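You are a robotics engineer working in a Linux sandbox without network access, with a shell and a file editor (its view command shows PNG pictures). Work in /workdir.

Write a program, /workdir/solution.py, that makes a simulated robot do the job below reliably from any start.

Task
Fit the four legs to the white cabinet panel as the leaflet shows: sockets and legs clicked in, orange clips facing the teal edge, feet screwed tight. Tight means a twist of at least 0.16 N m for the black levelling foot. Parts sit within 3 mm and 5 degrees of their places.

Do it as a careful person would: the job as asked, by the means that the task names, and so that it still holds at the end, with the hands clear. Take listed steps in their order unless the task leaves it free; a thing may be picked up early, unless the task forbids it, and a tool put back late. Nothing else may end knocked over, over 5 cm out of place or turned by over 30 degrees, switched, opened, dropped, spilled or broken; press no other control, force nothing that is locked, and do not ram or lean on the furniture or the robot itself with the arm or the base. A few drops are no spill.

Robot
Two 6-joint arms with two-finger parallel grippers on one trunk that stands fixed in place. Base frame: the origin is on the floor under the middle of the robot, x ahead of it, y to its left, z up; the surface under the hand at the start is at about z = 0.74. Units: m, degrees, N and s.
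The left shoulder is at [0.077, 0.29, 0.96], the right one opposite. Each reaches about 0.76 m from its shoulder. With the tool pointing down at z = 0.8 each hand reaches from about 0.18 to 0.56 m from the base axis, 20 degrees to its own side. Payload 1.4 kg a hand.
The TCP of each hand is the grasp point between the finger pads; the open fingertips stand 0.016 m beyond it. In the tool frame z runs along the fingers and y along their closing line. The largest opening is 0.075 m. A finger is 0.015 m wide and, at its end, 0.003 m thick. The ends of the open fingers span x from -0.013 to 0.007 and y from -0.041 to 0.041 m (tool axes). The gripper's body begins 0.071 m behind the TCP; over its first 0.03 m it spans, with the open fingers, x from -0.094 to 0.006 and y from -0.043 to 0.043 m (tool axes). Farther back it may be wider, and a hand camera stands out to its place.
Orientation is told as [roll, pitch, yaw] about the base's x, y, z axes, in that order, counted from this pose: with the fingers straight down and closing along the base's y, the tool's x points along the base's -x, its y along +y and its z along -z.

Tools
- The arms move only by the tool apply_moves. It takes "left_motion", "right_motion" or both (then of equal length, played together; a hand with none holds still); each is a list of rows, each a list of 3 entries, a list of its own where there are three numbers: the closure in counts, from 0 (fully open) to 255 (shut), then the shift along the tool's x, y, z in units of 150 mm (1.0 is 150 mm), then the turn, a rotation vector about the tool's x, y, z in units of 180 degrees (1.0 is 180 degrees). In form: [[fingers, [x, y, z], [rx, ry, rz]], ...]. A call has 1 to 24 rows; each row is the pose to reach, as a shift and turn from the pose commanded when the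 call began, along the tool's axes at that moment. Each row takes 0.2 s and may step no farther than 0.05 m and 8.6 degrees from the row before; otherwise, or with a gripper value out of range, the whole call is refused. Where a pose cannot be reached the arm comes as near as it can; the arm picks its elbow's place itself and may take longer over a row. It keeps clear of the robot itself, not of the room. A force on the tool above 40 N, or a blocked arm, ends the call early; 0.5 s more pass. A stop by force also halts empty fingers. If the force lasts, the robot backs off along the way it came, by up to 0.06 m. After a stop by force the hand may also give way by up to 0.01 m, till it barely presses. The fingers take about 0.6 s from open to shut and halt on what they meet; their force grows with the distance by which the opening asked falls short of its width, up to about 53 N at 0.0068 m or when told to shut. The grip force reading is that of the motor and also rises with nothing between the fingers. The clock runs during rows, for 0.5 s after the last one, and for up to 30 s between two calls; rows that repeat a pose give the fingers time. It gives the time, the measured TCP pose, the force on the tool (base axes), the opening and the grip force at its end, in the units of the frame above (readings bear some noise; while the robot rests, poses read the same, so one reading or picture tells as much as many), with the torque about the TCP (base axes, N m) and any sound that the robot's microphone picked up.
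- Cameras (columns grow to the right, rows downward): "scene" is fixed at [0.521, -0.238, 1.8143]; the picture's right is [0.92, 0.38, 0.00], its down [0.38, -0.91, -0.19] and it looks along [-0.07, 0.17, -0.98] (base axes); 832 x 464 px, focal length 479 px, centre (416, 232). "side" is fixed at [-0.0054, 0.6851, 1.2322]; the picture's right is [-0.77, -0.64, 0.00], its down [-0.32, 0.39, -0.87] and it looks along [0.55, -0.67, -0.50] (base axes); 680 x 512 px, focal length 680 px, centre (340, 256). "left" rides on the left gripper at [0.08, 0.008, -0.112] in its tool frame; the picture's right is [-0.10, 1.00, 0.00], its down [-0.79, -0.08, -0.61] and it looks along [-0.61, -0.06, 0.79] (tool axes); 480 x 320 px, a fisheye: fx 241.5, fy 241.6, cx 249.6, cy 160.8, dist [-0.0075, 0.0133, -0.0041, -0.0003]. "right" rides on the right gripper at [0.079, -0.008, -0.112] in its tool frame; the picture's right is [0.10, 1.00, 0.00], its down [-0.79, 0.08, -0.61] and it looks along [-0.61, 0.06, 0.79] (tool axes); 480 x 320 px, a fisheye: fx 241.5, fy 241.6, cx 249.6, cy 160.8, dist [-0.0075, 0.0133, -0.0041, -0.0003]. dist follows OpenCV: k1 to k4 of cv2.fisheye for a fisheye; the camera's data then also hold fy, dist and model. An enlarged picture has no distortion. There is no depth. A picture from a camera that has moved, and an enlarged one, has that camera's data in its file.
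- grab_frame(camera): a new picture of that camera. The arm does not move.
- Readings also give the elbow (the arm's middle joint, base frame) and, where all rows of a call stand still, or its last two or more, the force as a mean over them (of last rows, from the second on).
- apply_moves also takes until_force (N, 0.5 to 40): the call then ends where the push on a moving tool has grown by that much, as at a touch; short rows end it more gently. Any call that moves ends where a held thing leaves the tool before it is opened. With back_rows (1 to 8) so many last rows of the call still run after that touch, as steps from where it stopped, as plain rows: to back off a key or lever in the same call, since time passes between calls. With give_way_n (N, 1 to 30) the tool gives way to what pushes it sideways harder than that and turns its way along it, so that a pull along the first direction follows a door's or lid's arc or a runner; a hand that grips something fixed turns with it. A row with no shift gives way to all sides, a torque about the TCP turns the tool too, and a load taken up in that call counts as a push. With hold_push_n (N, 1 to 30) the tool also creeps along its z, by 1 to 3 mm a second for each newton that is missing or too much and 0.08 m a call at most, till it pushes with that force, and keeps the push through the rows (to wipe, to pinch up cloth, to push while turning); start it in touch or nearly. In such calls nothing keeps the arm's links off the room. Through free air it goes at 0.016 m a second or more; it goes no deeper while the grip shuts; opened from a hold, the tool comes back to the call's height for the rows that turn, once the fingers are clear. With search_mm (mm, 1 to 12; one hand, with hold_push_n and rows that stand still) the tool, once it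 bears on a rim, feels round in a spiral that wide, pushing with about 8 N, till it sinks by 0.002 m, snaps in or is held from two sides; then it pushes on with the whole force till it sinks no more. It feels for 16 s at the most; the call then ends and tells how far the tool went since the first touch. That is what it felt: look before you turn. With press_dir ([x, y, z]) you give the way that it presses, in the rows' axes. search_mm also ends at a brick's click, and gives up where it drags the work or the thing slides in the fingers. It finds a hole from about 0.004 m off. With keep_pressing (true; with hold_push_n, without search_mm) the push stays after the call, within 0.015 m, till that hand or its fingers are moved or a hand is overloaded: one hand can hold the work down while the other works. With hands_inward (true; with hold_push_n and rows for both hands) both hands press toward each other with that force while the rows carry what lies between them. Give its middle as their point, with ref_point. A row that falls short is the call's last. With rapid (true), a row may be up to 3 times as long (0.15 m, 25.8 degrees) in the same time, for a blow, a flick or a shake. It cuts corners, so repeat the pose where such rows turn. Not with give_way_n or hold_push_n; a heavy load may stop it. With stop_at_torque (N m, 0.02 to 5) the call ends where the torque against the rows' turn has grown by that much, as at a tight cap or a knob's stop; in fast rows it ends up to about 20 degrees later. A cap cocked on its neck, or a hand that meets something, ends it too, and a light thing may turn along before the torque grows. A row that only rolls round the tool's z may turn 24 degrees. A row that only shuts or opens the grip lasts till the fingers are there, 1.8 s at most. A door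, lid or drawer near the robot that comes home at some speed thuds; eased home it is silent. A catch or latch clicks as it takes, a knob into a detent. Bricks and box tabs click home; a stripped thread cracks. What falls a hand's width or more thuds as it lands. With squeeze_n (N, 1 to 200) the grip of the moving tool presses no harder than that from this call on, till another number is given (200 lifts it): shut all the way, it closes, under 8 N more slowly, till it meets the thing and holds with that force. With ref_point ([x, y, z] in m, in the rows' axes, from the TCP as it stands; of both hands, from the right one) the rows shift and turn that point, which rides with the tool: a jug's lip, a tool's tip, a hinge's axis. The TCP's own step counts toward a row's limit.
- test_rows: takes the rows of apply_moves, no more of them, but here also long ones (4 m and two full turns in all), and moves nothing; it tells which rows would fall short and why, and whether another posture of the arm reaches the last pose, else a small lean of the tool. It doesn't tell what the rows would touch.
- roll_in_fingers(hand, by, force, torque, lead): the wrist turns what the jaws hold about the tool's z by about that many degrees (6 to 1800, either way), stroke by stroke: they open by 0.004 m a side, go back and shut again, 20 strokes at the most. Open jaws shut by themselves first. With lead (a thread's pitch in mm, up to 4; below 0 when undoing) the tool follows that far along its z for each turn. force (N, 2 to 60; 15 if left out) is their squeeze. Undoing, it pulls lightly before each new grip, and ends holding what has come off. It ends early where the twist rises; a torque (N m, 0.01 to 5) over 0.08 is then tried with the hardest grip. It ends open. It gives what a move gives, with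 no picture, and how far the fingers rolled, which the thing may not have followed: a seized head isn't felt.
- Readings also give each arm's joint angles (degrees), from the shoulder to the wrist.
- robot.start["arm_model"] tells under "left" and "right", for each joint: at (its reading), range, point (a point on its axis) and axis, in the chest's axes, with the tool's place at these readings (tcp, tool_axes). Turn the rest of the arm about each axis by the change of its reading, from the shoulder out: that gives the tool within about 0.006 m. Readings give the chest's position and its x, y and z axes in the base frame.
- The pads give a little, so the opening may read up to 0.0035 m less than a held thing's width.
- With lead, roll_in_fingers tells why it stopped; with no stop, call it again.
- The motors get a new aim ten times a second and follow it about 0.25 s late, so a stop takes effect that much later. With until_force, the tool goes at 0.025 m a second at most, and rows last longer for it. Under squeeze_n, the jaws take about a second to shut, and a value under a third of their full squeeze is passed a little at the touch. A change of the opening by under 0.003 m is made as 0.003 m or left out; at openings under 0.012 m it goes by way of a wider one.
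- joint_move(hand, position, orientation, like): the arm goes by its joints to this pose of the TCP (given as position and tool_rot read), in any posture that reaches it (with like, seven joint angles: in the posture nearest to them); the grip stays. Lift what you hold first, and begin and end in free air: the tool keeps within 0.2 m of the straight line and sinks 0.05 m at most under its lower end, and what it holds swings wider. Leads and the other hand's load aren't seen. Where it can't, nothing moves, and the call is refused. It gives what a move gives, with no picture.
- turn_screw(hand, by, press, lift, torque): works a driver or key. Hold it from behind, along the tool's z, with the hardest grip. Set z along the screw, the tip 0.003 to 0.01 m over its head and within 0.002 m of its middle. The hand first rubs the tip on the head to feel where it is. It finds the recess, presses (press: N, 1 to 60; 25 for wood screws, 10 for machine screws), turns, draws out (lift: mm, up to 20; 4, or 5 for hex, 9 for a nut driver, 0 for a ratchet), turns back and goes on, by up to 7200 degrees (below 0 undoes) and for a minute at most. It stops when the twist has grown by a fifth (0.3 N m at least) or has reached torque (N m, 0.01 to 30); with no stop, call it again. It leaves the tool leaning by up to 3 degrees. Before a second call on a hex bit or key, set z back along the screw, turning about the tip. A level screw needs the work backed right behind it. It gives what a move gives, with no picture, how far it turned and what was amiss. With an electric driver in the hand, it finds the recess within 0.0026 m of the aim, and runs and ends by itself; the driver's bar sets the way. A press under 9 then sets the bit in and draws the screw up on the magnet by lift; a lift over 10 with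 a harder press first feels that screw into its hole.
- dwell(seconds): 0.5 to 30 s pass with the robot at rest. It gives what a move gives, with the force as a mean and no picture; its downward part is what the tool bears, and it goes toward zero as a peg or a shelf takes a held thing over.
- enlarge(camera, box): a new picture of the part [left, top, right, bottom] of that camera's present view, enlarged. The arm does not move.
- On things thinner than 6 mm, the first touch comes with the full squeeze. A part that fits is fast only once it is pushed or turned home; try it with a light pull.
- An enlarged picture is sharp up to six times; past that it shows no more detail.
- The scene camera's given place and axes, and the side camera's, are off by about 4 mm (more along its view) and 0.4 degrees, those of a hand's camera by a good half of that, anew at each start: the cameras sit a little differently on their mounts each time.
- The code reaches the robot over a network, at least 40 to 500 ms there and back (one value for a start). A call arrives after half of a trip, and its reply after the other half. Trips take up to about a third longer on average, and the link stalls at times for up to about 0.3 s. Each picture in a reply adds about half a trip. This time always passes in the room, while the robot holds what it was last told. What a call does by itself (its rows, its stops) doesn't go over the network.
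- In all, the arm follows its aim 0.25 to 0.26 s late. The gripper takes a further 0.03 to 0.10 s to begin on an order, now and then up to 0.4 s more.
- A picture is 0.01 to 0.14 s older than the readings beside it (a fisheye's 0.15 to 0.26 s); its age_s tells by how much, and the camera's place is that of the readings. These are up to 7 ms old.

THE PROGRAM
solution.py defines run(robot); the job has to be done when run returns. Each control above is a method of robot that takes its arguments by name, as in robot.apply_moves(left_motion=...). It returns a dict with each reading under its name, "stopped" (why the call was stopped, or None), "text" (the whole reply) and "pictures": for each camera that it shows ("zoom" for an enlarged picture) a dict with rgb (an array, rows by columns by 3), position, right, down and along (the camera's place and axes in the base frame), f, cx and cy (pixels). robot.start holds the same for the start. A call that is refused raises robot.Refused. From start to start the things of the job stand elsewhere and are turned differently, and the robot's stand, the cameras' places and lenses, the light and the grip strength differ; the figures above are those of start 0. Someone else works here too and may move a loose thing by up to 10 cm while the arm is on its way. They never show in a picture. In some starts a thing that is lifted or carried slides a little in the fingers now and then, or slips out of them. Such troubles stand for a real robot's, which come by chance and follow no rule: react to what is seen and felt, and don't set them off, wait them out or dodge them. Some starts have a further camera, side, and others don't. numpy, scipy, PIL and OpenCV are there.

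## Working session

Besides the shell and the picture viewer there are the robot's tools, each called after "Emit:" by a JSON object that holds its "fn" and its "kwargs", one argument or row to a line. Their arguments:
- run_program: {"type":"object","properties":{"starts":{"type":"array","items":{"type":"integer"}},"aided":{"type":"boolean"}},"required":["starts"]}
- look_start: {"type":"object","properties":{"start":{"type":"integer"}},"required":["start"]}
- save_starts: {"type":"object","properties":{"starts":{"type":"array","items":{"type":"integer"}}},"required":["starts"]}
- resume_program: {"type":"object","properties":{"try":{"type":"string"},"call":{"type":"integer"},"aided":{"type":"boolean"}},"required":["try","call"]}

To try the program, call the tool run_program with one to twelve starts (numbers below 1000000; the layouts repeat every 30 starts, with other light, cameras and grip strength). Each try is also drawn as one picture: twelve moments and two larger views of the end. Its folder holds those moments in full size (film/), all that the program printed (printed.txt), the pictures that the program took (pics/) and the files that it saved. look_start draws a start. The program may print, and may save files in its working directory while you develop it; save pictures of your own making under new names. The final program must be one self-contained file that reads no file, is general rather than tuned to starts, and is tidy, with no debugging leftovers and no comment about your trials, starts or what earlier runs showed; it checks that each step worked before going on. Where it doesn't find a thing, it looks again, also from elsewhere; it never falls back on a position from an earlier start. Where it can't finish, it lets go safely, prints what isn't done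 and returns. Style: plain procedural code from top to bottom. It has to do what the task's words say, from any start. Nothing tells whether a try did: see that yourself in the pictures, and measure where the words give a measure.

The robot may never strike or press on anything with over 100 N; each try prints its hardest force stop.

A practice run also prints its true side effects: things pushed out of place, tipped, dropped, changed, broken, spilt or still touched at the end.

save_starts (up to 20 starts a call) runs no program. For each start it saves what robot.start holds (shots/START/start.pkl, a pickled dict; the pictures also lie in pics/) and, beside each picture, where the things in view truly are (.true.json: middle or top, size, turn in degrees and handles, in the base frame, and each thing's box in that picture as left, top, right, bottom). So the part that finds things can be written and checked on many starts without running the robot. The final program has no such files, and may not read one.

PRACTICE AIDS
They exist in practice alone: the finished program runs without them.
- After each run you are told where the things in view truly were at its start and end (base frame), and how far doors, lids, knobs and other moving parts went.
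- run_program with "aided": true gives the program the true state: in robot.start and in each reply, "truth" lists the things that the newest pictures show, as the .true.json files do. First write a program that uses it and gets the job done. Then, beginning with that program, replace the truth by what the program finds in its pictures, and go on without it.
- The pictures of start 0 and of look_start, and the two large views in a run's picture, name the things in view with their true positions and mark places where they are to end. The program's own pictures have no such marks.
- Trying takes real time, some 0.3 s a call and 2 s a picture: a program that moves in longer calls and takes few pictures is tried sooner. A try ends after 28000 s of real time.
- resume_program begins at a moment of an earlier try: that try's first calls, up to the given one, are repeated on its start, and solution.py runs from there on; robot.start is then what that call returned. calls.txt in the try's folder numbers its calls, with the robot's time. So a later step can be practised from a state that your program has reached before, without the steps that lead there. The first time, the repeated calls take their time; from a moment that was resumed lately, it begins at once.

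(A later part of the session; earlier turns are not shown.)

```bash
cd /workdir && cat src/e_job.py
```

```text
# ---------------------------------------------------------------- moving about

PARK = {"left": np.array([80, -10, 105, 80, 0, 0]) * DEG, "right": np.array([-80, -10, 105, 80, 0, 0]) * DEG}


def apart(first, second):
    """The distance and the angle between two poses."""
    change = vector_of((inverse(first) @ second).reshape(-1, 4, 4)).reshape(np.shape(second)[:-2] + (6,))
    return length(change[..., :3]), length(change[..., 3:])


def follow_route(hand, goal, gap, margin):
    arm = ARM[hand]
    arm["haven"] = None
    if not arm["held"] and gap < gap_of(hand):
        set_fingers(hand, gap)
    for share in (1, 0.6, 0.3):
        way = route(hand, read_angles(hand), goal, gap_of(hand), arm["held"], margin * share)
        if way:
            move(hand, way, share * (0.7 if arm["held"] else 1), rest=2)
            return
    raise Setback(f"no clear way for the {hand} arm")


def park(hand):
    if np.abs(read_angles(hand) - PARK[hand]).max() > 0.1:
        follow_route(hand, PARK[hand], FULL_GAP, 0.04)
        joint_move(hand, PARK[hand])


def travel(hand, tool, gap=0.0, margin=0.025):
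    """Go round all that is in the way to this pose, with the other arm parked; an empty hand opens to the gap."""
    park(HANDS[hand == "left"])
    follow_route(hand, motor_angles(hand, tool), gap, margin)
    ARM[hand]["haven"] = tool
    if ARM[hand]["held"]:
        check_grip(hand)
    else:
        set_fingers(hand, gap)


def straight(start, goal):
    """Poses along a straight line, without its start."""
    change = vector_of(inverse(start) @ goal)
    count = int(max(length(change[:3]) / 0.012, length(change[3:]) / (4 * DEG))) + 1
    return np.array([start @ pose_of(change * share) for share in np.arange(1, count + 1) / count])


def nudge(hand, tool):
    """Go straight to a pose near by, aiming past it by the joints' friction. Returns how far off the tool ends."""
    q, wanted = read_angles(hand), motor_angles(hand, straight(tool_pose(hand), tool))
    if slack(wanted).min() < -2 * DEG:
        raise Setback(f"the {hand} arm does not reach there")
    lag = np.clip(ARM[hand]["aim"] - q, -1.2 * DEG, 1.2 * DEG)
    move(hand, wanted + np.clip(lag + 3 * (wanted - q), np.minimum(lag, -FRICTION), np.maximum(lag, FRICTION)), rest=1)
    return tool_pose(hand)[:3, 3] - tool[:3, 3]


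def steer(hand, tool, tolerance=0.01):
    """Go straight to a pose near by, and correct till the tool is that near."""
    for _ in range(4):
        miss = length(nudge(hand, tool))
        if miss < tolerance:
            return
    if miss > tolerance + 0.006:
        raise Setback(f"the {hand} hand is held up")


def pushing(hand, tool, *forces):
    """Motor angles that keep the tool in this pose while its downward push runs through these values."""
    steps = np.concatenate([np.linspace(low, high, int(abs(high - low) / 3) + 2)[1:]
                            for low, high in zip(forces, forces[1:])])
    return np.array([motor_angles(hand, tool, -force * UP) for force in steps])


def relax(hand):
    """Take the push off the tool where it is."""
    drive(hand, [read_angles(hand)], pace=0.7, rest=1)


def check_grip(hand):
    kind = ARM[hand]["held"]["kind"]
    if gap_of(hand) < 0.01:
        ARM[hand]["held"] = None
        raise Setback(f"the {kind} is not in the fingers")
    if not -0.005 < gap_of(hand) - WIDTH[kind] < 0.002:
        raise Setback(f"the {kind} sits badly in the fingers")


def let_go(hand):
    kind, ARM[hand]["held"] = ARM[hand]["held"]["kind"], None
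    set_fingers(hand, min(max(OPENING[kind], gap_of(hand) + 0.008), FULL_GAP))


# ---------------------------------------------------------------- looking

MARKS = np.concatenate([top_corners("panel"), HOLES])


def screens():
    """The things behind which loose parts cannot be made out."""
    return JOB["fitted"] + [thing for thing in JOB["fixtures"] if thing["kind"] in ("leaflet", "beam")]


def survey():
    """Look at the whole table from above, with both arms parked."""
    for hand in HANDS:
        park(hand)
    whole = scene_view()
    find_panel(whole)
    JOB["fixtures"] = find_fixtures(whole)
    view = sharp_scene(whole)
    hide(view, JOB["fitted"])
    panel = fit(view, "panel", JOB["panel"]["pose"], (0.005, 0.005, 0.01, 0.003, 0.003, 0.05),
                (0.003, 0.002, 0.001, 0.001))["pose"]
    if not JOB["scene_lift"]:
        JOB["scene_lift"] = PANEL_TOP - panel[2, 3]
        view["pose"] = shift(z=JOB["scene_lift"]) @ view["pose"]
    move_panel(panel)
    JOB["scene_eye"] = view["pose"][:3, 3]
    hidden = [part for part in JOB["loose"] if part.get("hidden")]
    JOB["loose"] = hidden + parts_in(view, screens() + hidden)


def viewpoints(hand, points, count):
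    """Tool poses, as unlike each other as can be, from which the hand's camera takes in these points."""
    chance, trials = JOB["chance"], 12000
    places = points.mean(0) + chance.uniform((-0.2, -0.35, 0.17), (0.08, 0.35, 0.27), (trials, 3))
    tools = shift(*places.T) @ pointing(chance.uniform(-np.pi, np.pi, trials), chance.uniform(-35, 55, trials) * DEG)
    pixels = fisheye_pixels(hand, tools, points)
    tools = tools[((pixels > (85, 20)) & (pixels < (415, 230))).all((1, 2)) & (places[:, 0] > 0.27)]
    tools = tools[slack(motor_angles(hand, tools)) > 8 * DEG]
    q = motor_angles(hand, tools)
    room = clearances(hand, q, hand_balls(0), obstacles())[0]
    free = clearances(hand, q, hand_balls(0), [])[0]
    roomy = (room >= np.minimum(free, 0.05)).all(1) & (free.min(1) > 0.02)
    tools, q = tools[roomy], q[roomy]
    if not len(q):
        return []
    chosen = [np.argmin(length(q - np.median(q, 0)))]
    while len(chosen) < count:
        chosen.append(np.argmax(length(q[:, None] - q[chosen]).min(1)))
    return tools[chosen]


def solve_errors(hand, sights):
    """Find the arm's errors that best explain how the panel was seen. Returns each sight's miss, in rad."""
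    q, on_camera, seen = map(np.array, zip(*sights))

    def misses(shares):
        errors = shares * ERROR_SPREAD
        cameras = true_links(hand, q, errors)[:, 6] @ ARM[hand]["camera"] @ pose_of(errors[18:]) @ on_camera
        return np.append((unit(carry(inverse(cameras) @ JOB["panel"]["pose"], MARKS)) - seen) / 0.002, shares)

    result = least_squares(misses, ARM[hand]["errors"] / ERROR_SPREAD, loss="soft_l1", f_scale=2)
    ARM[hand]["errors"] = result.x * ERROR_SPREAD
    return 0.002 * np.sqrt((result.fun[:-len(ERROR_SPREAD)].reshape(len(q), -1) ** 2).mean(1))


def calibrate(hand):
    """Look at the panel from many sides, to learn how the arm differs from its readings."""
    sights, misses = [], []
    ARM[hand]["errors"] = np.zeros(len(ERROR_SPREAD))
    corners = carry(JOB["panel"]["pose"], top_corners("panel"))
    for tool in viewpoints(hand, corners, 10):
        travel(hand, tool, margin=0.05)
        view, pose = hand_view(hand, corners, 25), JOB["panel"]["pose"]
        hide(view, [])
        if len(sights) < 3:
            pose = rough_match(view, "panel", pose, 0.07)[0]
        panel = fit(view, "panel", pose, (0.02, 0.02, 0.02, 0.08, 0.08, 0.08),
                    (0.03, 0.03, 0.02, 0.015, 0.01, 0.006, 0.004, 0.002, 0.001, 0.001))
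        if panel["share"] > 0.7:
            rays = unit(carry(inverse(view["pose"]) @ panel["pose"], MARKS))
            sights.append((read_angles(hand), view["on_camera"], rays))
            misses = solve_errors(hand, sights)
    if np.sum(np.less(misses, 0.005)) < 8:
        raise Setback(f"the {hand} hand's pictures of the panel do not agree")


def outline(thing):
    return carry(thing["pose"], hull_points(thing["kind"]))


def look_at(hand, part):
    """Find a loose part anew with the hand's camera."""
    kind, centre = part["kind"], middle(part["kind"], part["pose"])
    view = hand_view(hand, outline(part), 30)
    hide(view, [other for other in JOB["loose"] + JOB["fitted"] if other is not part])
    seen = match(view, kind, centre, 0.014, [part["pose"]])
    if not is_seen(seen):
        JOB["misses"].append(centre)
        part["hidden"] = False
        raise Setback(f"the {kind} is not where it was")
    part["pose"] = seen["pose"]


def held_part(hand):
    held = ARM[hand]["held"]
    return {"kind": held["kind"], "pose": tool_pose(hand) @ held["grip"]}


def look_in_hand(hand):
    """See how the part sits in the fingers, where it can slide and swing but not move sideways."""
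    held, tool = ARM[hand]["held"], tool_pose(hand)
    view = hand_view(hand, outline(held_part(hand)), 25)
    view["plain"] = False
    hide(view, [])
    spread = (0.005, 0.001, 0.005, 0.02, 0.2, 0.1 if held["kind"] == "clip" else 0.02)

    guesses = [tool @ shift(x, 0, z) @ spin("y", swing * DEG) @ held["grip"] for swing in range(-24, 25, 6)
               for x, z in ((0, 0), (-0.007, 0), (0.007, 0), (0, -0.007), (0, 0.007))]
    trials = [fit(view, held["kind"], guess, spread, (0.004, 0.003, 0.002, 0.002, 0.001, 0.001), tool[:3, :3])
              for guess in guesses]
    seen = max(trials, key=lambda part: part["merit"] - apart(tool @ held["grip"], part["pose"])[1] / (2 * DEG))
    if seen["share"] > 0.55 and seen["outline"] > 25:
        held["grip"] = inverse(tool) @ seen["pose"]


def stack_at(hole):
    return [part for part in JOB["fitted"] if part["hole"] == hole]


def look_at_panel(hand, hole):
    """A picture of a hole and what stands in it, and how far the panel is off as this arm sees it from here."""
    panel = JOB["panel"]["pose"]
    marks = np.vstack([circle(0.09, 0, 8), 0.13 * UP * bool(stack_at(hole))])
    view = hand_view(hand, carry(panel, HOLES[hole] + marks))
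    view["plain"] = False
    if ARM[hand]["held"]:
        view["hidden"].append(project(view, outline(held_part(hand))))
    hide(view, JOB["loose"] + JOB["fitted"])
    seen = fit(view, "panel", panel, (0.005, 0.005, 0.002, 0.015, 0.015, 0.03),
               (0.01, 0.007, 0.005, 0.003, 0.002, 0.001))
    if (1 - seen["share"]) * seen["outline"] > 4 + 0.2 * seen["outline"]:
        raise Setback("the panel is not where it was")
    return view, seen["pose"] @ inverse(panel)


def see_fitted(view, part, poses, spread):
    """The best fit of a fitted part from these guesses. One that is missing before it is fast is struck off."""
    hide(view, [other for other in JOB["loose"] + JOB["fitted"]
                if other.get("hole") != part["hole"] or other["kind"] != part["kind"] and top_of(other) > top_of(part)])
    seen = max((fit(view, part["kind"], pose, spread, (0.006, 0.004, 0.003, 0.002, 0.001, 0.001)) for pose in poses),
               key=lambda trial: trial["merit"])
    aside = carry(inverse(poses[0]), middle(part["kind"], seen["pose"]))[:2]
    if seen["outline"] > 20 and seen["share"] < 0.55 or length(aside) > 0.007:
        part["doubts"] += 1
        if part["doubts"] > 1 and not part["fast"]:
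            JOB["fitted"] = [other for other in JOB["fitted"] if other is not part]
        raise Setback(f"the {part['kind']} does not stand in its place")
    return seen["pose"]


def top_of(part):
    return SEAT[part["kind"]] + HEIGHT[part["kind"]]


def look_at_hole(hand, hole):
    """How far the hole, or the top of what stands in it, is off as this arm sees it from here: a shift and turn."""
    view, change = look_at_panel(hand, hole)
    point = carry(JOB["panel"]["pose"], HOLES[hole])
    found = carry(change, point)
    if stack_at(hole):
        part = max(stack_at(hole), key=top_of)
        spread = (0.001, 0.001, 0.001, 0.02, 0.02, 0.01) if part["fast"] else (0.002, 0.002, 0.006, 0.05, 0.05, 0.01)
        seen = see_fitted(view, part, [change @ part["pose"]], spread)
        point, found = (carry(pose, HEIGHT[part["kind"]] * UP) for pose in (part["pose"], seen))
    return shift(*found) @ spin("z", heading(change)) @ shift(*-point)


def look_at_clip(hand, clip):
    """See which way a fitted clip faces. Returns how far the panel is off as this arm sees it from here."""
    view, change = look_at_panel(hand, clip["hole"])
    guesses = change @ clip["pose"] @ spin("z", np.arange(0, 360, 12) * DEG)
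    seen = see_fitted(view, clip, guesses, (0.001, 0.001, 0.003, 0.02, 0.02, 0.2))
    clip["pose"] = clip["pose"] @ spin("z", heading(inverse(guesses[0]) @ seen))
    return change


def in_sight(eye, points):
    """Which of the points nothing hides from the eye."""
    hits = [first_hit(thing["kind"], carry(inverse(thing["pose"]), eye), unit(points - eye) @ thing["pose"][:3, :3])
            for thing in JOB["fixtures"] + JOB["fitted"]]
    return np.min(np.where(np.greater(hits, 0), hits, np.inf), 0) > length(points - eye) - 0.005


def look_over(points):
    """Take a hand to where its camera best sees these points. Returns which hand, or None."""
    options = []
    for hand in HANDS:
        for tool in viewpoints(hand, points, 16):
            eye = carry(tool, ARM[hand]["camera"][:3, 3])
            options.append((in_sight(eye, points).mean() - length(eye - points.mean(0)), hand, tool))
    if not options:
        return None
    _, hand, tool = max(options, key=lambda option: option[0])
    travel(hand, tool, margin=0.04)
    return hand


def search(kind):
    """Look over the table with the hands' cameras, first where the scene camera is blind, till such a part is found."""
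    patch = np.stack(np.meshgrid(*[np.linspace(-0.08, 0.08, 5)] * 2, 0.0), -1).reshape(-1, 3)
    points = np.stack(np.meshgrid(np.arange(0.18, 0.81, 0.02), np.arange(-0.6, 0.6, 0.02), TABLE + 0.02), -1)
    points = points.reshape(-1, 3)[on_table(points.reshape(-1, 3), 0.01)]
    points = points[distance_to([thing for thing in obstacles() if thing["kind"] != "table"], points) > 0.02]
    needs = 1.0 + 5 * ~in_sight(JOB["scene_eye"], points) + JOB["chance"].uniform(0, JOB["setbacks"], len(points))
    near = np.abs(points[:, None] - points).max(-1) < 0.085
    while needs.sum() > 30:
        index = np.argmax(near @ needs)
        needs[near[index]] = 0
        hand = look_over(points[near[index]])
        if hand:
            view = hand_view(hand, points[index] + 1.5 * patch)
            found = parts_in(view, screens() + JOB["loose"])
            JOB["loose"] += [dict(part, hidden=True) for part in found]
            if any(part["kind"] == kind for part in found):
                return
    raise Setback(f"no {kind} is to be found")


# ---------------------------------------------------------------- handling loose parts

def pick(hand, part, tools, costs):
    """Take the part with the best of these grips, as seen from close by. Returns whether one of them fits."""
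    kind, looked = part["kind"], False
    for _ in range(4):
        turns = apart(tool_pose(hand), part["pose"] @ tools)[1]
        cost, index = best_of(picking_costs(hand, part, tools, costs) + 8 * looked * np.minimum(turns, 0.5))
        if np.isinf(cost):
            return False
        tool = part["pose"] @ tools[index]
        if looked and turns[index] < 15 * DEG:
            break
        travel(hand, tool @ shift(z=-HOVER), OPENING[kind])
< truncated lines 339-351 >
...FULL_GAP if gap_of(hand) > WIDTH[kind] else OPENING[kind])
        steer(hand, tool @ shift(z=-HOVER), 0.01)
        raise Setback(f"the fingers missed the {kind}")
    grip = spin("x", np.arcsin(grip[1, 2]) * np.sign(grip[2, 2])) @ grip if abs(grip[2, 2]) > 0.7 else spin(
        "z", -np.arcsin(grip[1, 2]) * np.sign(grip[0, 2])) @ grip
    grip[1, 3] = 0
    ARM[hand]["held"] = {"kind": kind, "grip": grip, "from": part["pose"]}
    JOB["loose"] = [other for other in JOB["loose"] if other is not part]
    steer(hand, shift(z=LIFT) @ tool, 0.007)
    steer(hand, shift(z=LIFT) @ tool @ shift(z=-0.03), 0.01)
    check_grip(hand)
    return True


def put_down(hand, spots):
    """Put the held part down at the first of these poses that suits the grip, if need be from just above it."""
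    held = ARM[hand]["held"]
    kind = held["kind"]
    turns = spin("z", np.arange(0, 1 if kind == "clip" else 360, 5) * DEG)
    for above, pose in ((above, pose) for above in (0, 0.005, 0.012, 0.025) for pose in spots):
        raised = {"kind": kind, "pose": shift(z=above) @ pose}
        cost, index = best_of(picking_costs(hand, raised, turns @ inverse(held["grip"])))
        if np.isfinite(cost):
            break
    else:
        raise Setback(f"there is no place to put the {kind} down")
    travel(hand, shift(z=LIFT) @ raised["pose"] @ turns[index] @ inverse(held["grip"]) @ shift(z=-0.03))
    look_in_hand(hand)
    tool = raised["pose"] @ turns[index] @ inverse(held["grip"])
    steer(hand, shift(z=LIFT) @ tool, 0.003)
    steer(hand, shift(z=-0.002) @ tool, 0.004)
    let_go(hand)
    JOB["loose"].append({"kind": kind, "pose": pose})
    steer(hand, tool @ shift(z=-HOVER), 0.01)


def drag(hand, part, tool, way):
    """Pull a part along the table with the shut fingertips."""
    travel(hand, tool @ shift(z=-HOVER))
    before = middle(part["kind"], part["pose"])
    look_at(hand, part)
    JOB["misses"].append(before)
    moved = middle(part["kind"], part["pose"]) - before
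    tool = shift(*moved) @ tool
    steer(hand, tool @ shift(z=-0.02), 0.0015)
    steer(hand, tool)
    for share in (0.33, 0.67, 1):
        steer(hand, shift(*DRAG * share * way) @ tool, 0.01)
    steer(hand, shift(*DRAG * way + 0.03 * UP) @ tool, 0.01)


# ---------------------------------------------------------------- fitting

def insert(hand, hole):
    """Put the held part in at this hole, or on what stands there, and let go of it."""
    held, snaps = ARM[hand]["held"], JOB["snaps"]
    kind = held["kind"]
    top = RIM[kind] - SEAT[kind]
    turns = spin("z", np.arange(0, 1 if kind == "clip" else 360, 5) * DEG)
    look_in_hand(hand)
    for attempt in range(3):
        tools = turns @ inverse(held["grip"])
        cost, index = best_of(placing_costs(hand, kind, hole, tools))
        if np.isinf(cost):
            break
        travel(hand, shift(z=top + 0.03) @ seat(kind, hole) @ tools[index])
        look_in_hand(hand)
        tool = look_at_hole(hand, hole) @ seat(kind, hole) @ turns[index] @ inverse(held["grip"])
        for peck in range(5 + 3 * attempt):
            aside = shift(*0.0014 * np.sqrt(peck) * spin("z", 2.4 * peck + attempt)[:3, 0])
            if enters(hand, aside @ shift(z=top) @ tool) and sinks(hand, tool, snaps):
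                relax(hand)
                JOB["fitted"].append({"kind": kind, "pose": seat(kind, hole), "hole": hole, "doubts": 0,
                                      "fast": JOB["snaps"] > snaps})
                let_go(hand)
                steer(hand, shift(z=top + 0.03) @ tool, 0.012)
                return
        steer(hand, shift(z=top + 0.03) @ tool, 0.01)
        check_grip(hand)
    raise Setback(f"the {kind} does not go in")


def lean_on(hand, tool, force):
    """From about this pose, push down with that force. Returns how far below the pose the tool gets."""
    lag = ARM[hand]["aim"] - motor_angles(hand, tool)
    move(hand, lag + pushing(hand, tool, 0, force), 0.6, rest=2)
    return tool[2, 3] - tool_pose(hand)[2, 3]


def enters(hand, tool):
    """Set the held part on the rim, where the tool has this pose, and push lightly. Returns whether it gives way."""
    steer(hand, shift(z=0.005) @ tool, 0.003)
    for _ in range(4):
        miss = nudge(hand, shift(z=-0.001) @ tool)
        if length(miss[:2]) < 0.001 and miss[2] < 0.001 or miss[2] < -0.003:
            break
    if lean_on(hand, tool, 8 if ARM[hand]["held"]["kind"] == "socket" else 5) > 0.0035:
        return True
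    relax(hand)
    return False


def sinks(hand, tool, snaps):
    """Bring a part that has entered down toward its seat, where the tool has this pose. Returns whether it goes."""
    kind = ARM[hand]["held"]["kind"]
    if kind == "socket":
        press(hand, tool, snaps)
        return True
    offset = tool_pose(hand)[:3, 3] - tool[:3, 3]
    tool, goal = shift(*offset[:2] / 2) @ tool, 0.007 if kind == "leg" else 0.0
    for level in np.linspace(offset[2], goal, int(max(offset[2], 0) / 0.02) + 2)[1:]:
        if nudge(hand, shift(z=level) @ tool)[2] > 0.004 and lean_on(hand, shift(z=level) @ tool, 4) < -0.005:
            relax(hand)
            return False
    return True


def press(hand, tool, snaps):
    """Press down ever harder, easing off each time, till there is one more snap than this."""
    rest = 0
    for force in (14, 18, 22, 26, 30, 35):
        if JOB["snaps"] > snaps:
            return
        tool = shift(z=tool_pose(hand)[2, 3] - tool[2, 3] - 0.002) @ tool
        stopped = drive(hand, pushing(hand, tool, rest, force, force, force, 6), 0.8)
        rest = 0 if stopped else 6


def reach_for(part, tools, costs, gap, ways):
    """Bring the better hand near a fitted part, for the best of these poses. Returns the hand and that pose."""
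    tools = part["pose"] @ tools
    rated = np.array([rate(hand, tools, gap, obstacles(), ways, costs(hand, tools)) for hand in HANDS])
    cost, (side, *index) = best_of(rated)
    if np.isinf(cost):
        raise Setback(f"the {part['kind']} cannot be reached")
    hand, tool = HANDS[side], tools[tuple(index)]
    travel(hand, shift(z=ways[-1][0]) @ tool @ shift(z=-ways[-1][1]), gap)
    return hand, tool


def click_in(part):
    """Press a leg home with the shut fingertips, or a socket in the grip."""
    kind, snaps = part["kind"], JOB["snaps"]
    if kind == "leg":
        tools = shift(z=HEIGHT["leg"]) @ pointing(np.arange(0, 360, 10)[:, None] * DEG, np.arange(-35, 46, 5) * DEG) @ shift(z=-0.016)
        costs, gap = 0, 0
    else:
        (tools, costs), gap = grips(kind), OPENING[kind]
    hand, tool = reach_for(part, tools, lambda hand, tools: costs + strain(hand, tools, 26), gap, ((0.008, 0), (0.05, 0)))
    tool = look_at_hole(hand, part["hole"]) @ tool
    steer(hand, shift(z=0.012) @ tool, 0.002)
    nudge(hand, shift(z=-0.002) @ tool)
    set_fingers(hand, 0)
    press(hand, tool, snaps)
    relax(hand)
    part["fast"] = JOB["snaps"] > snaps
    set_fingers(hand, gap)
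    steer(hand, shift(z=0.04) @ tool, 0.01)
    if not part["fast"]:
        raise Setback(f"the {kind} does not click in")


def best_strokes(foot):
    """The hand and the run of poses round the foot, clockwise from above, that turn it best."""
    tools, costs = grips("foot", True)
    tools, best = seat("foot", foot["hole"]) @ tools[::-1], (np.inf,)
    for hand in HANDS:
        rated = rate(hand, tools, OPENING["foot"], obstacles(), ((0, 0), (-0.012, 0), (0.035, 0)), costs)
        for count in range(4, 23):
            runs = np.max([np.roll(rated, -step, 0) for step in range(count)], 0) + 40 / (count - 1)
            cost, (first, style) = best_of(runs)
            if cost < best[0]:
                best = cost, hand, np.roll(tools, -first, 0)[:count, style]
    if np.isinf(best[0]):
        raise Setback("the foot cannot be turned")
    return best[1:]


def screw_tight(foot):
    """Turn the foot down stroke by stroke, slowly toward the end, till two strokes in turn meet a firm twist."""
    hand, tools = best_strokes(foot)
    travel(hand, shift(z=0.035) @ tools[0], OPENING["foot"])
    change = look_at_hole(hand, foot["hole"])
    tools, axis, firm = change @ tools, change @ foot["pose"], 0
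    first = foot.get("turned", 0.0)
    foot.setdefault("turned", 0.0)
    while firm < 2:
        if foot["turned"] > 5 * 360 * DEG:
            raise Setback("the foot does not come tight")
        left = 2.7 * 360 * DEG - foot["turned"]
        step = 7.5 * DEG if left > 30 * DEG and not firm else 2 * DEG
        span = min((len(tools) - 1) * 7.5 * DEG, 22 * step, left if step > 2 * DEG else np.inf)
        angles = np.linspace(0, span, int(np.ceil(span / step - 1e-6)) + 1)
        stroke = shift(z=-(np.minimum(foot["turned"] + angles, 6 * np.pi) - min(first, 6 * np.pi)) / (2 * np.pi) * 0.004) @ axis @ spin(
            "z", -angles) @ inverse(axis) @ tools[0]
        steer(hand, stroke[0], 0.0015)
        set_fingers(hand, 0)
        if abs(gap_of(hand) - WIDTH["foot"]) > 0.004:
            set_fingers(hand, OPENING["foot"])
            raise Setback("the fingers missed the foot")
        start, aims = tool_pose(hand), motor_angles(hand, stroke, -3 * UP)
        move(hand, aims[:1])
        stopped = drive(hand, aims[1:], rest=1, stop_at_torque=0.22)
        turned = -vector_of(tool_pose(hand) @ inverse(start))[5]
        foot["turned"] += turned
        firm = firm + 1 if stopped and (not firm or turned < 10 * DEG) else 1 if stopped else 0
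        relax(hand)
        set_fingers(hand, OPENING["foot"])
        move(hand, motor_angles(hand, stroke[:int(turned / angles[1]) + 1][::-1][::int(7.5 * DEG / step)]))
    foot["fast"] = True
    steer(hand, shift(z=0.035) @ tools[0], 0.01)


def turn_clip(clip):
    """See that a fitted clip faces the teal edge, and turn it on its leg where it does not."""
    home = seat("clip", clip["hole"])
    hand = look_over(carry(clip["pose"], box_corners(BOXES["clip"][1])))
    if hand:
        look_at_clip(hand, clip)
    for _ in range(6):
        askew = heading(inverse(home) @ clip["pose"])
        if hand and abs(askew) < 2.5 * DEG:
            clip["fast"] = True
            return
        turn = home @ spin("z", -np.clip(askew, -30 * DEG, 30 * DEG)) @ inverse(home)
        others, ways = obstacles(clip), ((0, 0), (0, 0.025), (0, 0.05), (0, 0.08))
        tools, costs = grips("clip", True)

        def turning_costs(hand, tools):
            return rate(hand, turn @ tools, OPENING["clip"], others, ways, rate(hand, tools, WIDTH["clip"], others, costs=costs))

        hand, tool = reach_for(clip, tools, turning_costs, OPENING["clip"], ways)
        grip = inverse(clip["pose"]) @ tool
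        change = look_at_clip(hand, clip)
        tool, askew = change @ clip["pose"] @ grip, heading(inverse(home) @ clip["pose"])
        turned = change @ clip["pose"] @ spin("z", -np.clip(askew, -35 * DEG, 35 * DEG)) @ grip
        steer(hand, tool @ shift(z=-0.02), 0.002)
        steer(hand, tool, 0.0012)
        set_fingers(hand, 0)
        nudge(hand, turned)
        set_fingers(hand, OPENING["clip"])
        steer(hand, turned @ shift(z=-0.08))
        look_at_clip(hand, clip)
    raise Setback("the clip does not stay facing the teal edge")


def fit_part(kind, hole):
    """Get a part of this kind to the hole and make it fast, going on from wherever that stands."""
    for _ in range(8):
        part = next((part for part in JOB["fitted"] if (part["kind"], part["hole"]) == (kind, hole)), None)
        if part:
            if not part.get("fast"):
                {"socket": click_in, "leg": click_in, "clip": turn_clip, "foot": screw_tight}[kind](part)
            return
        if all(misses_at(part) > 1 for part in JOB["loose"] if part["kind"] == kind):
            search(kind)
        plan = choose(kind, hole)
        hand = plan["hand"]
        if "way" in plan:
            drag(hand, plan["part"], plan["tool"], plan["way"])
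            survey()
        elif pick(hand, plan["part"], plan["tools"], plan["costs"]):
            if "spot" in plan:
                put_down(hand, [plan["spot"]["pose"]] + other_spots(hand))
            else:
                insert(hand, hole)
    raise Setback(f"no good grip on a {kind} was found")


def other_spots(hand):
    held = ARM[hand]["held"]
    return [spot["pose"] for spot in free_spots({"kind": held["kind"], "pose": held["from"]})] + [held["from"]]


def withdraw(hand):
    """Take the hand off whatever it touches, straight back to where it last stood free."""
    arm = ARM[hand]
    haven, arm["haven"] = arm["haven"], None
    if gap_of(hand) < 0.01:
        arm["held"] = None
    if haven is not None:
        relax(hand)
        if arm["fingers"] == 255 and gap_of(hand) > 0.01 and not arm["held"]:
            set_fingers(hand, min(gap_of(hand) + 0.015, FULL_GAP))
        nudge(hand, haven)


def recover():
    """Draw the hands back, put down what they hold and look at the table anew."""
    for hand in HANDS:
        withdraw(hand)
        if ARM[hand]["held"]:
            put_down(hand, other_spots(hand))
    survey()


def persist(step, *arguments):
    """Try a step till it works, each new try from a fresh start. Returns whether it did."""
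    for JOB["setbacks"] in range(6):
        try:
            if JOB["setbacks"]:
                recover()
            step(*arguments)
            return True
        except (Setback, JOB["robot"].Refused) as trouble:
            print(f"Setback: {trouble}.")
    return False


def begin(robot):
    """Note where the cameras sit on the hands, and park both arms."""
    JOB.update(robot=robot, readings=robot.start, chance=np.random.default_rng(0), snaps=0, scene_lift=0.0,
               panel={"kind": "panel", "pose": np.eye(4)}, fixtures=[], loose=[], fitted=[], misses=[])
    for hand in HANDS:
        picture = robot.start["pictures"][hand]
        ARM[hand] = {"errors": np.zeros(len(ERROR_SPREAD)), "fingers": 0, "held": None, "haven": None,
                     "camera": inverse(read_pose(hand)) @ camera_pose(picture),
                     "lens": np.array([picture["f"], picture["cx"], picture["cy"]])}
    for hand in HANDS:
        joint_move(hand, PARK[hand])


def fitting_order():
    """The leaflet's steps, each from the farthest hole to the nearest; holes 2 and 3 lie by the teal edge."""
    places = carry(JOB["panel"]["pose"], HOLES)
    holes = np.argsort(-np.min([length(places - SHOULDER[hand]) for hand in HANDS], 0))
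    return [(kind, int(hole)) for kind in ("socket", "leg", "clip", "foot") for hole in holes if kind != "clip" or hole > 1]


def run(robot):
    begin(robot)
    if not (persist(survey) and all(persist(calibrate, hand) for hand in HANDS)):
        print("Nothing is done: the work could not be seen well enough.")
        return
    todo = fitting_order()
    while todo and persist(fit_part, *todo[0]):
        todo.pop(0)
    persist(survey)
    print(f"Not done: {todo}" if todo else "All done.")
```

```bash
cd /workdir && sed -n 325,360p src/e_job.py && cat src/b_shapes.py
```

```text
# ---------------------------------------------------------------- handling loose parts

def pick(hand, part, tools, costs):
    """Take the part with the best of these grips, as seen from close by. Returns whether one of them fits."""
    kind, looked = part["kind"], False
    for _ in range(4):
        turns = apart(tool_pose(hand), part["pose"] @ tools)[1]
        cost, index = best_of(picking_costs(hand, part, tools, costs) + 8 * looked * np.minimum(turns, 0.5))
        if np.isinf(cost):
            return False
        tool = part["pose"] @ tools[index]
        if looked and turns[index] < 15 * DEG:
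            break
        travel(hand, tool @ shift(z=-HOVER), OPENING[kind])
        look_at(hand, part)
        looked = True
    else:
        raise Setback(f"the {kind} does not lie still")
    if apart(tool_pose(hand), tool @ shift(z=-HOVER))[1] > 3 * DEG:
        steer(hand, tool @ shift(z=-HOVER), 0.005)
    steer(hand, tool @ shift(z=-0.02), 0.002)
    steer(hand, tool, 0.0015)
    grip = inverse(tool_pose(hand)) @ part["pose"]
    set_fingers(hand, 0)
    if not -0.005 < gap_of(hand) - WIDTH[kind] < 0.002:
        JOB["misses"].append(middle(kind, part["pose"]))
        set_fingers(hand, FULL_GAP if gap_of(hand) > WIDTH[kind] else OPENING[kind])
        steer(hand, tool @ shift(z=-HOVER), 0.01)
        raise Setback(f"the fingers missed the {kind}")
    grip = spin("x", np.arcsin(grip[1, 2]) * np.sign(grip[2, 2])) @ grip if abs(grip[2, 2]) > 0.7 else spin(
        "z", -np.arcsin(grip[1, 2]) * np.sign(grip[0, 2])) @ grip
    grip[1, 3] = 0
    ARM[hand]["held"] = {"kind": kind, "grip": grip, "from": part["pose"]}
    JOB["loose"] = [other for other in JOB["loose"] if other is not part]
    steer(hand, shift(z=LIFT) @ tool, 0.007)
    steer(hand, shift(z=LIFT) @ tool @ shift(z=-0.03), 0.01)


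# ---------------------------------------------------------------- shapes

# Tubes round the z axis: inner radius, outer radius, bottom, top. Boxes: two opposite corners.
TUBES = {
    "socket": [(0, 0.0073, 0, 0.012), (0, 0.0275, 0.012, 0.016), (0.0175, 0.0217, 0.016, 0.040)],
    "leg": [(0, 0.016, 0, 0.064), (0, 0.0155, 0.064, 0.100)],
    "clip": [(0.0168, 0.022, 0, 0.016)],
    "foot": [(0.0168, 0.021, 0, 0.024), (0, 0.0278, 0.024, 0.034)],
    "shoulder": [(0, 0.05, -0.1, 0.06)],
    "mast": [(0, 0.06, 0.8, 1.8)],
}
BOXES = {
    "clip": [((0.021, -0.006, 0, 0.036, 0.006, 0.016)), ((0.036, -0.022, 0, 0.040, 0.022, 0.016))],
    "panel": [(-0.12, -0.15, -0.018, 0.126, 0.15, 0)],
    "rack": [(-0.032, -0.078, -0.016, 0.032, 0.078, 0)],
    "leaflet": [(0, -0.21, -0.02, 0.3, 0.21, 0)],
    "beam": [(-0.08, -0.43, 0.80, 0.165, 0.43, 0.872)],
    "table": [(-2, -2, -1, 2, 2, 0)],
    "cabinet": [(0.1, -1, -0.5, 1.2, -0.015, 0.185)],
}
HEIGHT = {"socket": 0.040, "leg": 0.100, "clip": 0.016, "foot": 0.034, "panel": 0}
# The tilts at which a part can come to rest.
RESTS = {"socket": (0, 29, 104, 180), "leg": (90, 0), "clip": (0,), "foot": (0, 74, 180)}
# The panel's frame lies in the middle of its white top, with x toward the teal edge.
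PANEL_TOP = TABLE + 0.018
HOLES = np.array([(x, y, 0) for x in (-0.075, 0.075) for y in (-0.105, 0.105)])
# Corners of a finger in the tool frame: x, z and its thickness there.
FINGER = ((0.008, 0.018, 0.003), (-0.009, 0.018, 0.003), (0.008, -0.072, 0.024), (-0.094, -0.052, 0.024))


def circle(radius, z, count):
    angles = np.arange(count) * 2 * np.pi / count
    return np.stack([radius * np.cos(angles), radius * np.sin(angles), np.full(count, z)], -1)


def box_corners(box):
    return np.array([(box[i], box[j], box[k]) for i in (0, 3) for j in (1, 4) for k in (2, 5)])


def hull_points(kind, count=12):
    """Points that span a thing."""
    rings = [circle(outer, z, count) for _, outer, *ends in TUBES.get(kind, []) for z in ends]
    return np.concatenate(rings + [box_corners(box) for box in BOXES.get(kind, [])])


def middle(kind, pose):
    return carry(pose, (0, 0, HEIGHT[kind] / 2))


def distance(kind, points):
    """How far points in a thing's own frame lie outside it."""
    radius, z = np.hypot(points[..., 0], points[..., 1]), points[..., 2]
    excesses = [np.stack([np.maximum(radius - outer, (inner or -1) - radius), np.maximum(low - z, z - high)], -1)
                for inner, outer, low, high in TUBES.get(kind, [])]
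    excesses += [np.maximum(np.array(box[:3]) - points, points - box[3:]) for box in BOXES.get(kind, [])]
    return np.min([length(np.maximum(excess, 0)) + np.minimum(excess.max(-1), 0) for excess in excesses], 0)


def first_hit(kind, eye, rays):
    """How far unit rays from the eye go till they meet a thing, in its own frame."""
    rays = np.where(np.abs(rays) < 1e-9, 1e-9, rays)
    flat = (rays[:, :2] ** 2).sum(1)
    nearest = -rays[:, :2] @ eye[:2] / flat
    passing = eye[:2] @ eye[:2] - nearest**2 * flat
    hits = []
    for inner, outer, low, high in TUBES.get(kind, []):
        bore, body = (np.sqrt(np.maximum(radius**2 - passing, 0) / flat) for radius in (inner, outer - 5e-5))
        ends = (np.array([[low + 5e-5], [high - 5e-5]]) - eye[2]) / rays[:, 2]
        enter, leave = np.maximum(ends.min(0), nearest - body), np.minimum(ends.max(0), nearest + body)
        enter = np.where(np.abs(enter - nearest) < bore, nearest + bore, enter)
        hits.append(np.where(enter < leave, enter, np.inf))
    for box in BOXES.get(kind, []):
        ends = (np.reshape(box, (2, 1, 3)) + [[[5e-5]], [[-5e-5]]] - eye) / rays
        enter, leave = ends.min(0).max(1), ends.max(0).min(1)
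        hits.append(np.where(enter < leave, enter, np.inf))
    return np.min(hits, 0)


def lines(ends, spacing):
    """Points and directions along straight edges."""
    points, ways = [], []
    for start, end in np.array(ends, float).reshape(-1, 2, 3):
        count = max(int(length(end - start) / spacing), 1)
        points.append(start + (end - start) * (np.arange(count)[:, None] + 0.5) / count)
        ways.append(np.tile(unit(end - start), (count, 1)))
    return points, ways


def edges(kind, eye, spacing):
    """Points and directions along a thing's sharp edges and, as seen from the eye, its round sides."""
    if kind == "panel":
        corners = [(-0.12, -0.15, 0), (0.12, -0.15, 0), (0.12, 0.15, 0), (-0.12, 0.15, 0)]
        points, ways = lines([(corners[k - 1], corners[k]) for k in range(4)], spacing)
        ring = circle(0.0077, 0, 20)
        return points + [hole + ring for hole in HOLES], ways + [unit(np.cross(ring, UP))] * 4
    ends, rings = [], []
    for inner, outer, low, high in TUBES.get(kind, []):
        rings += [circle(radius, z, int(2 * np.pi * radius / spacing))
                  for radius in (inner, outer) for z in (low, high)
                  if radius and not any(other[1] > outer and z in other[2:] for other in TUBES[kind])]
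        for side in (-1, 1):
            angle = np.arctan2(eye[1], eye[0]) + side * np.arccos(outer / max(length(eye[:2]), outer))
            ends += [(outer * np.cos(angle), outer * np.sin(angle), z) for z in (low, high)]
    for box in BOXES.get(kind, []):
        corners = box_corners(box)
        ends += [corners[n] for k in range(8) for bit in (1, 2, 4) if not k & bit for n in (k, k + bit)]
    points, ways = lines(ends, spacing)
    return points + rings, ways + [unit(np.cross(UP, ring)) for ring in rings]
```

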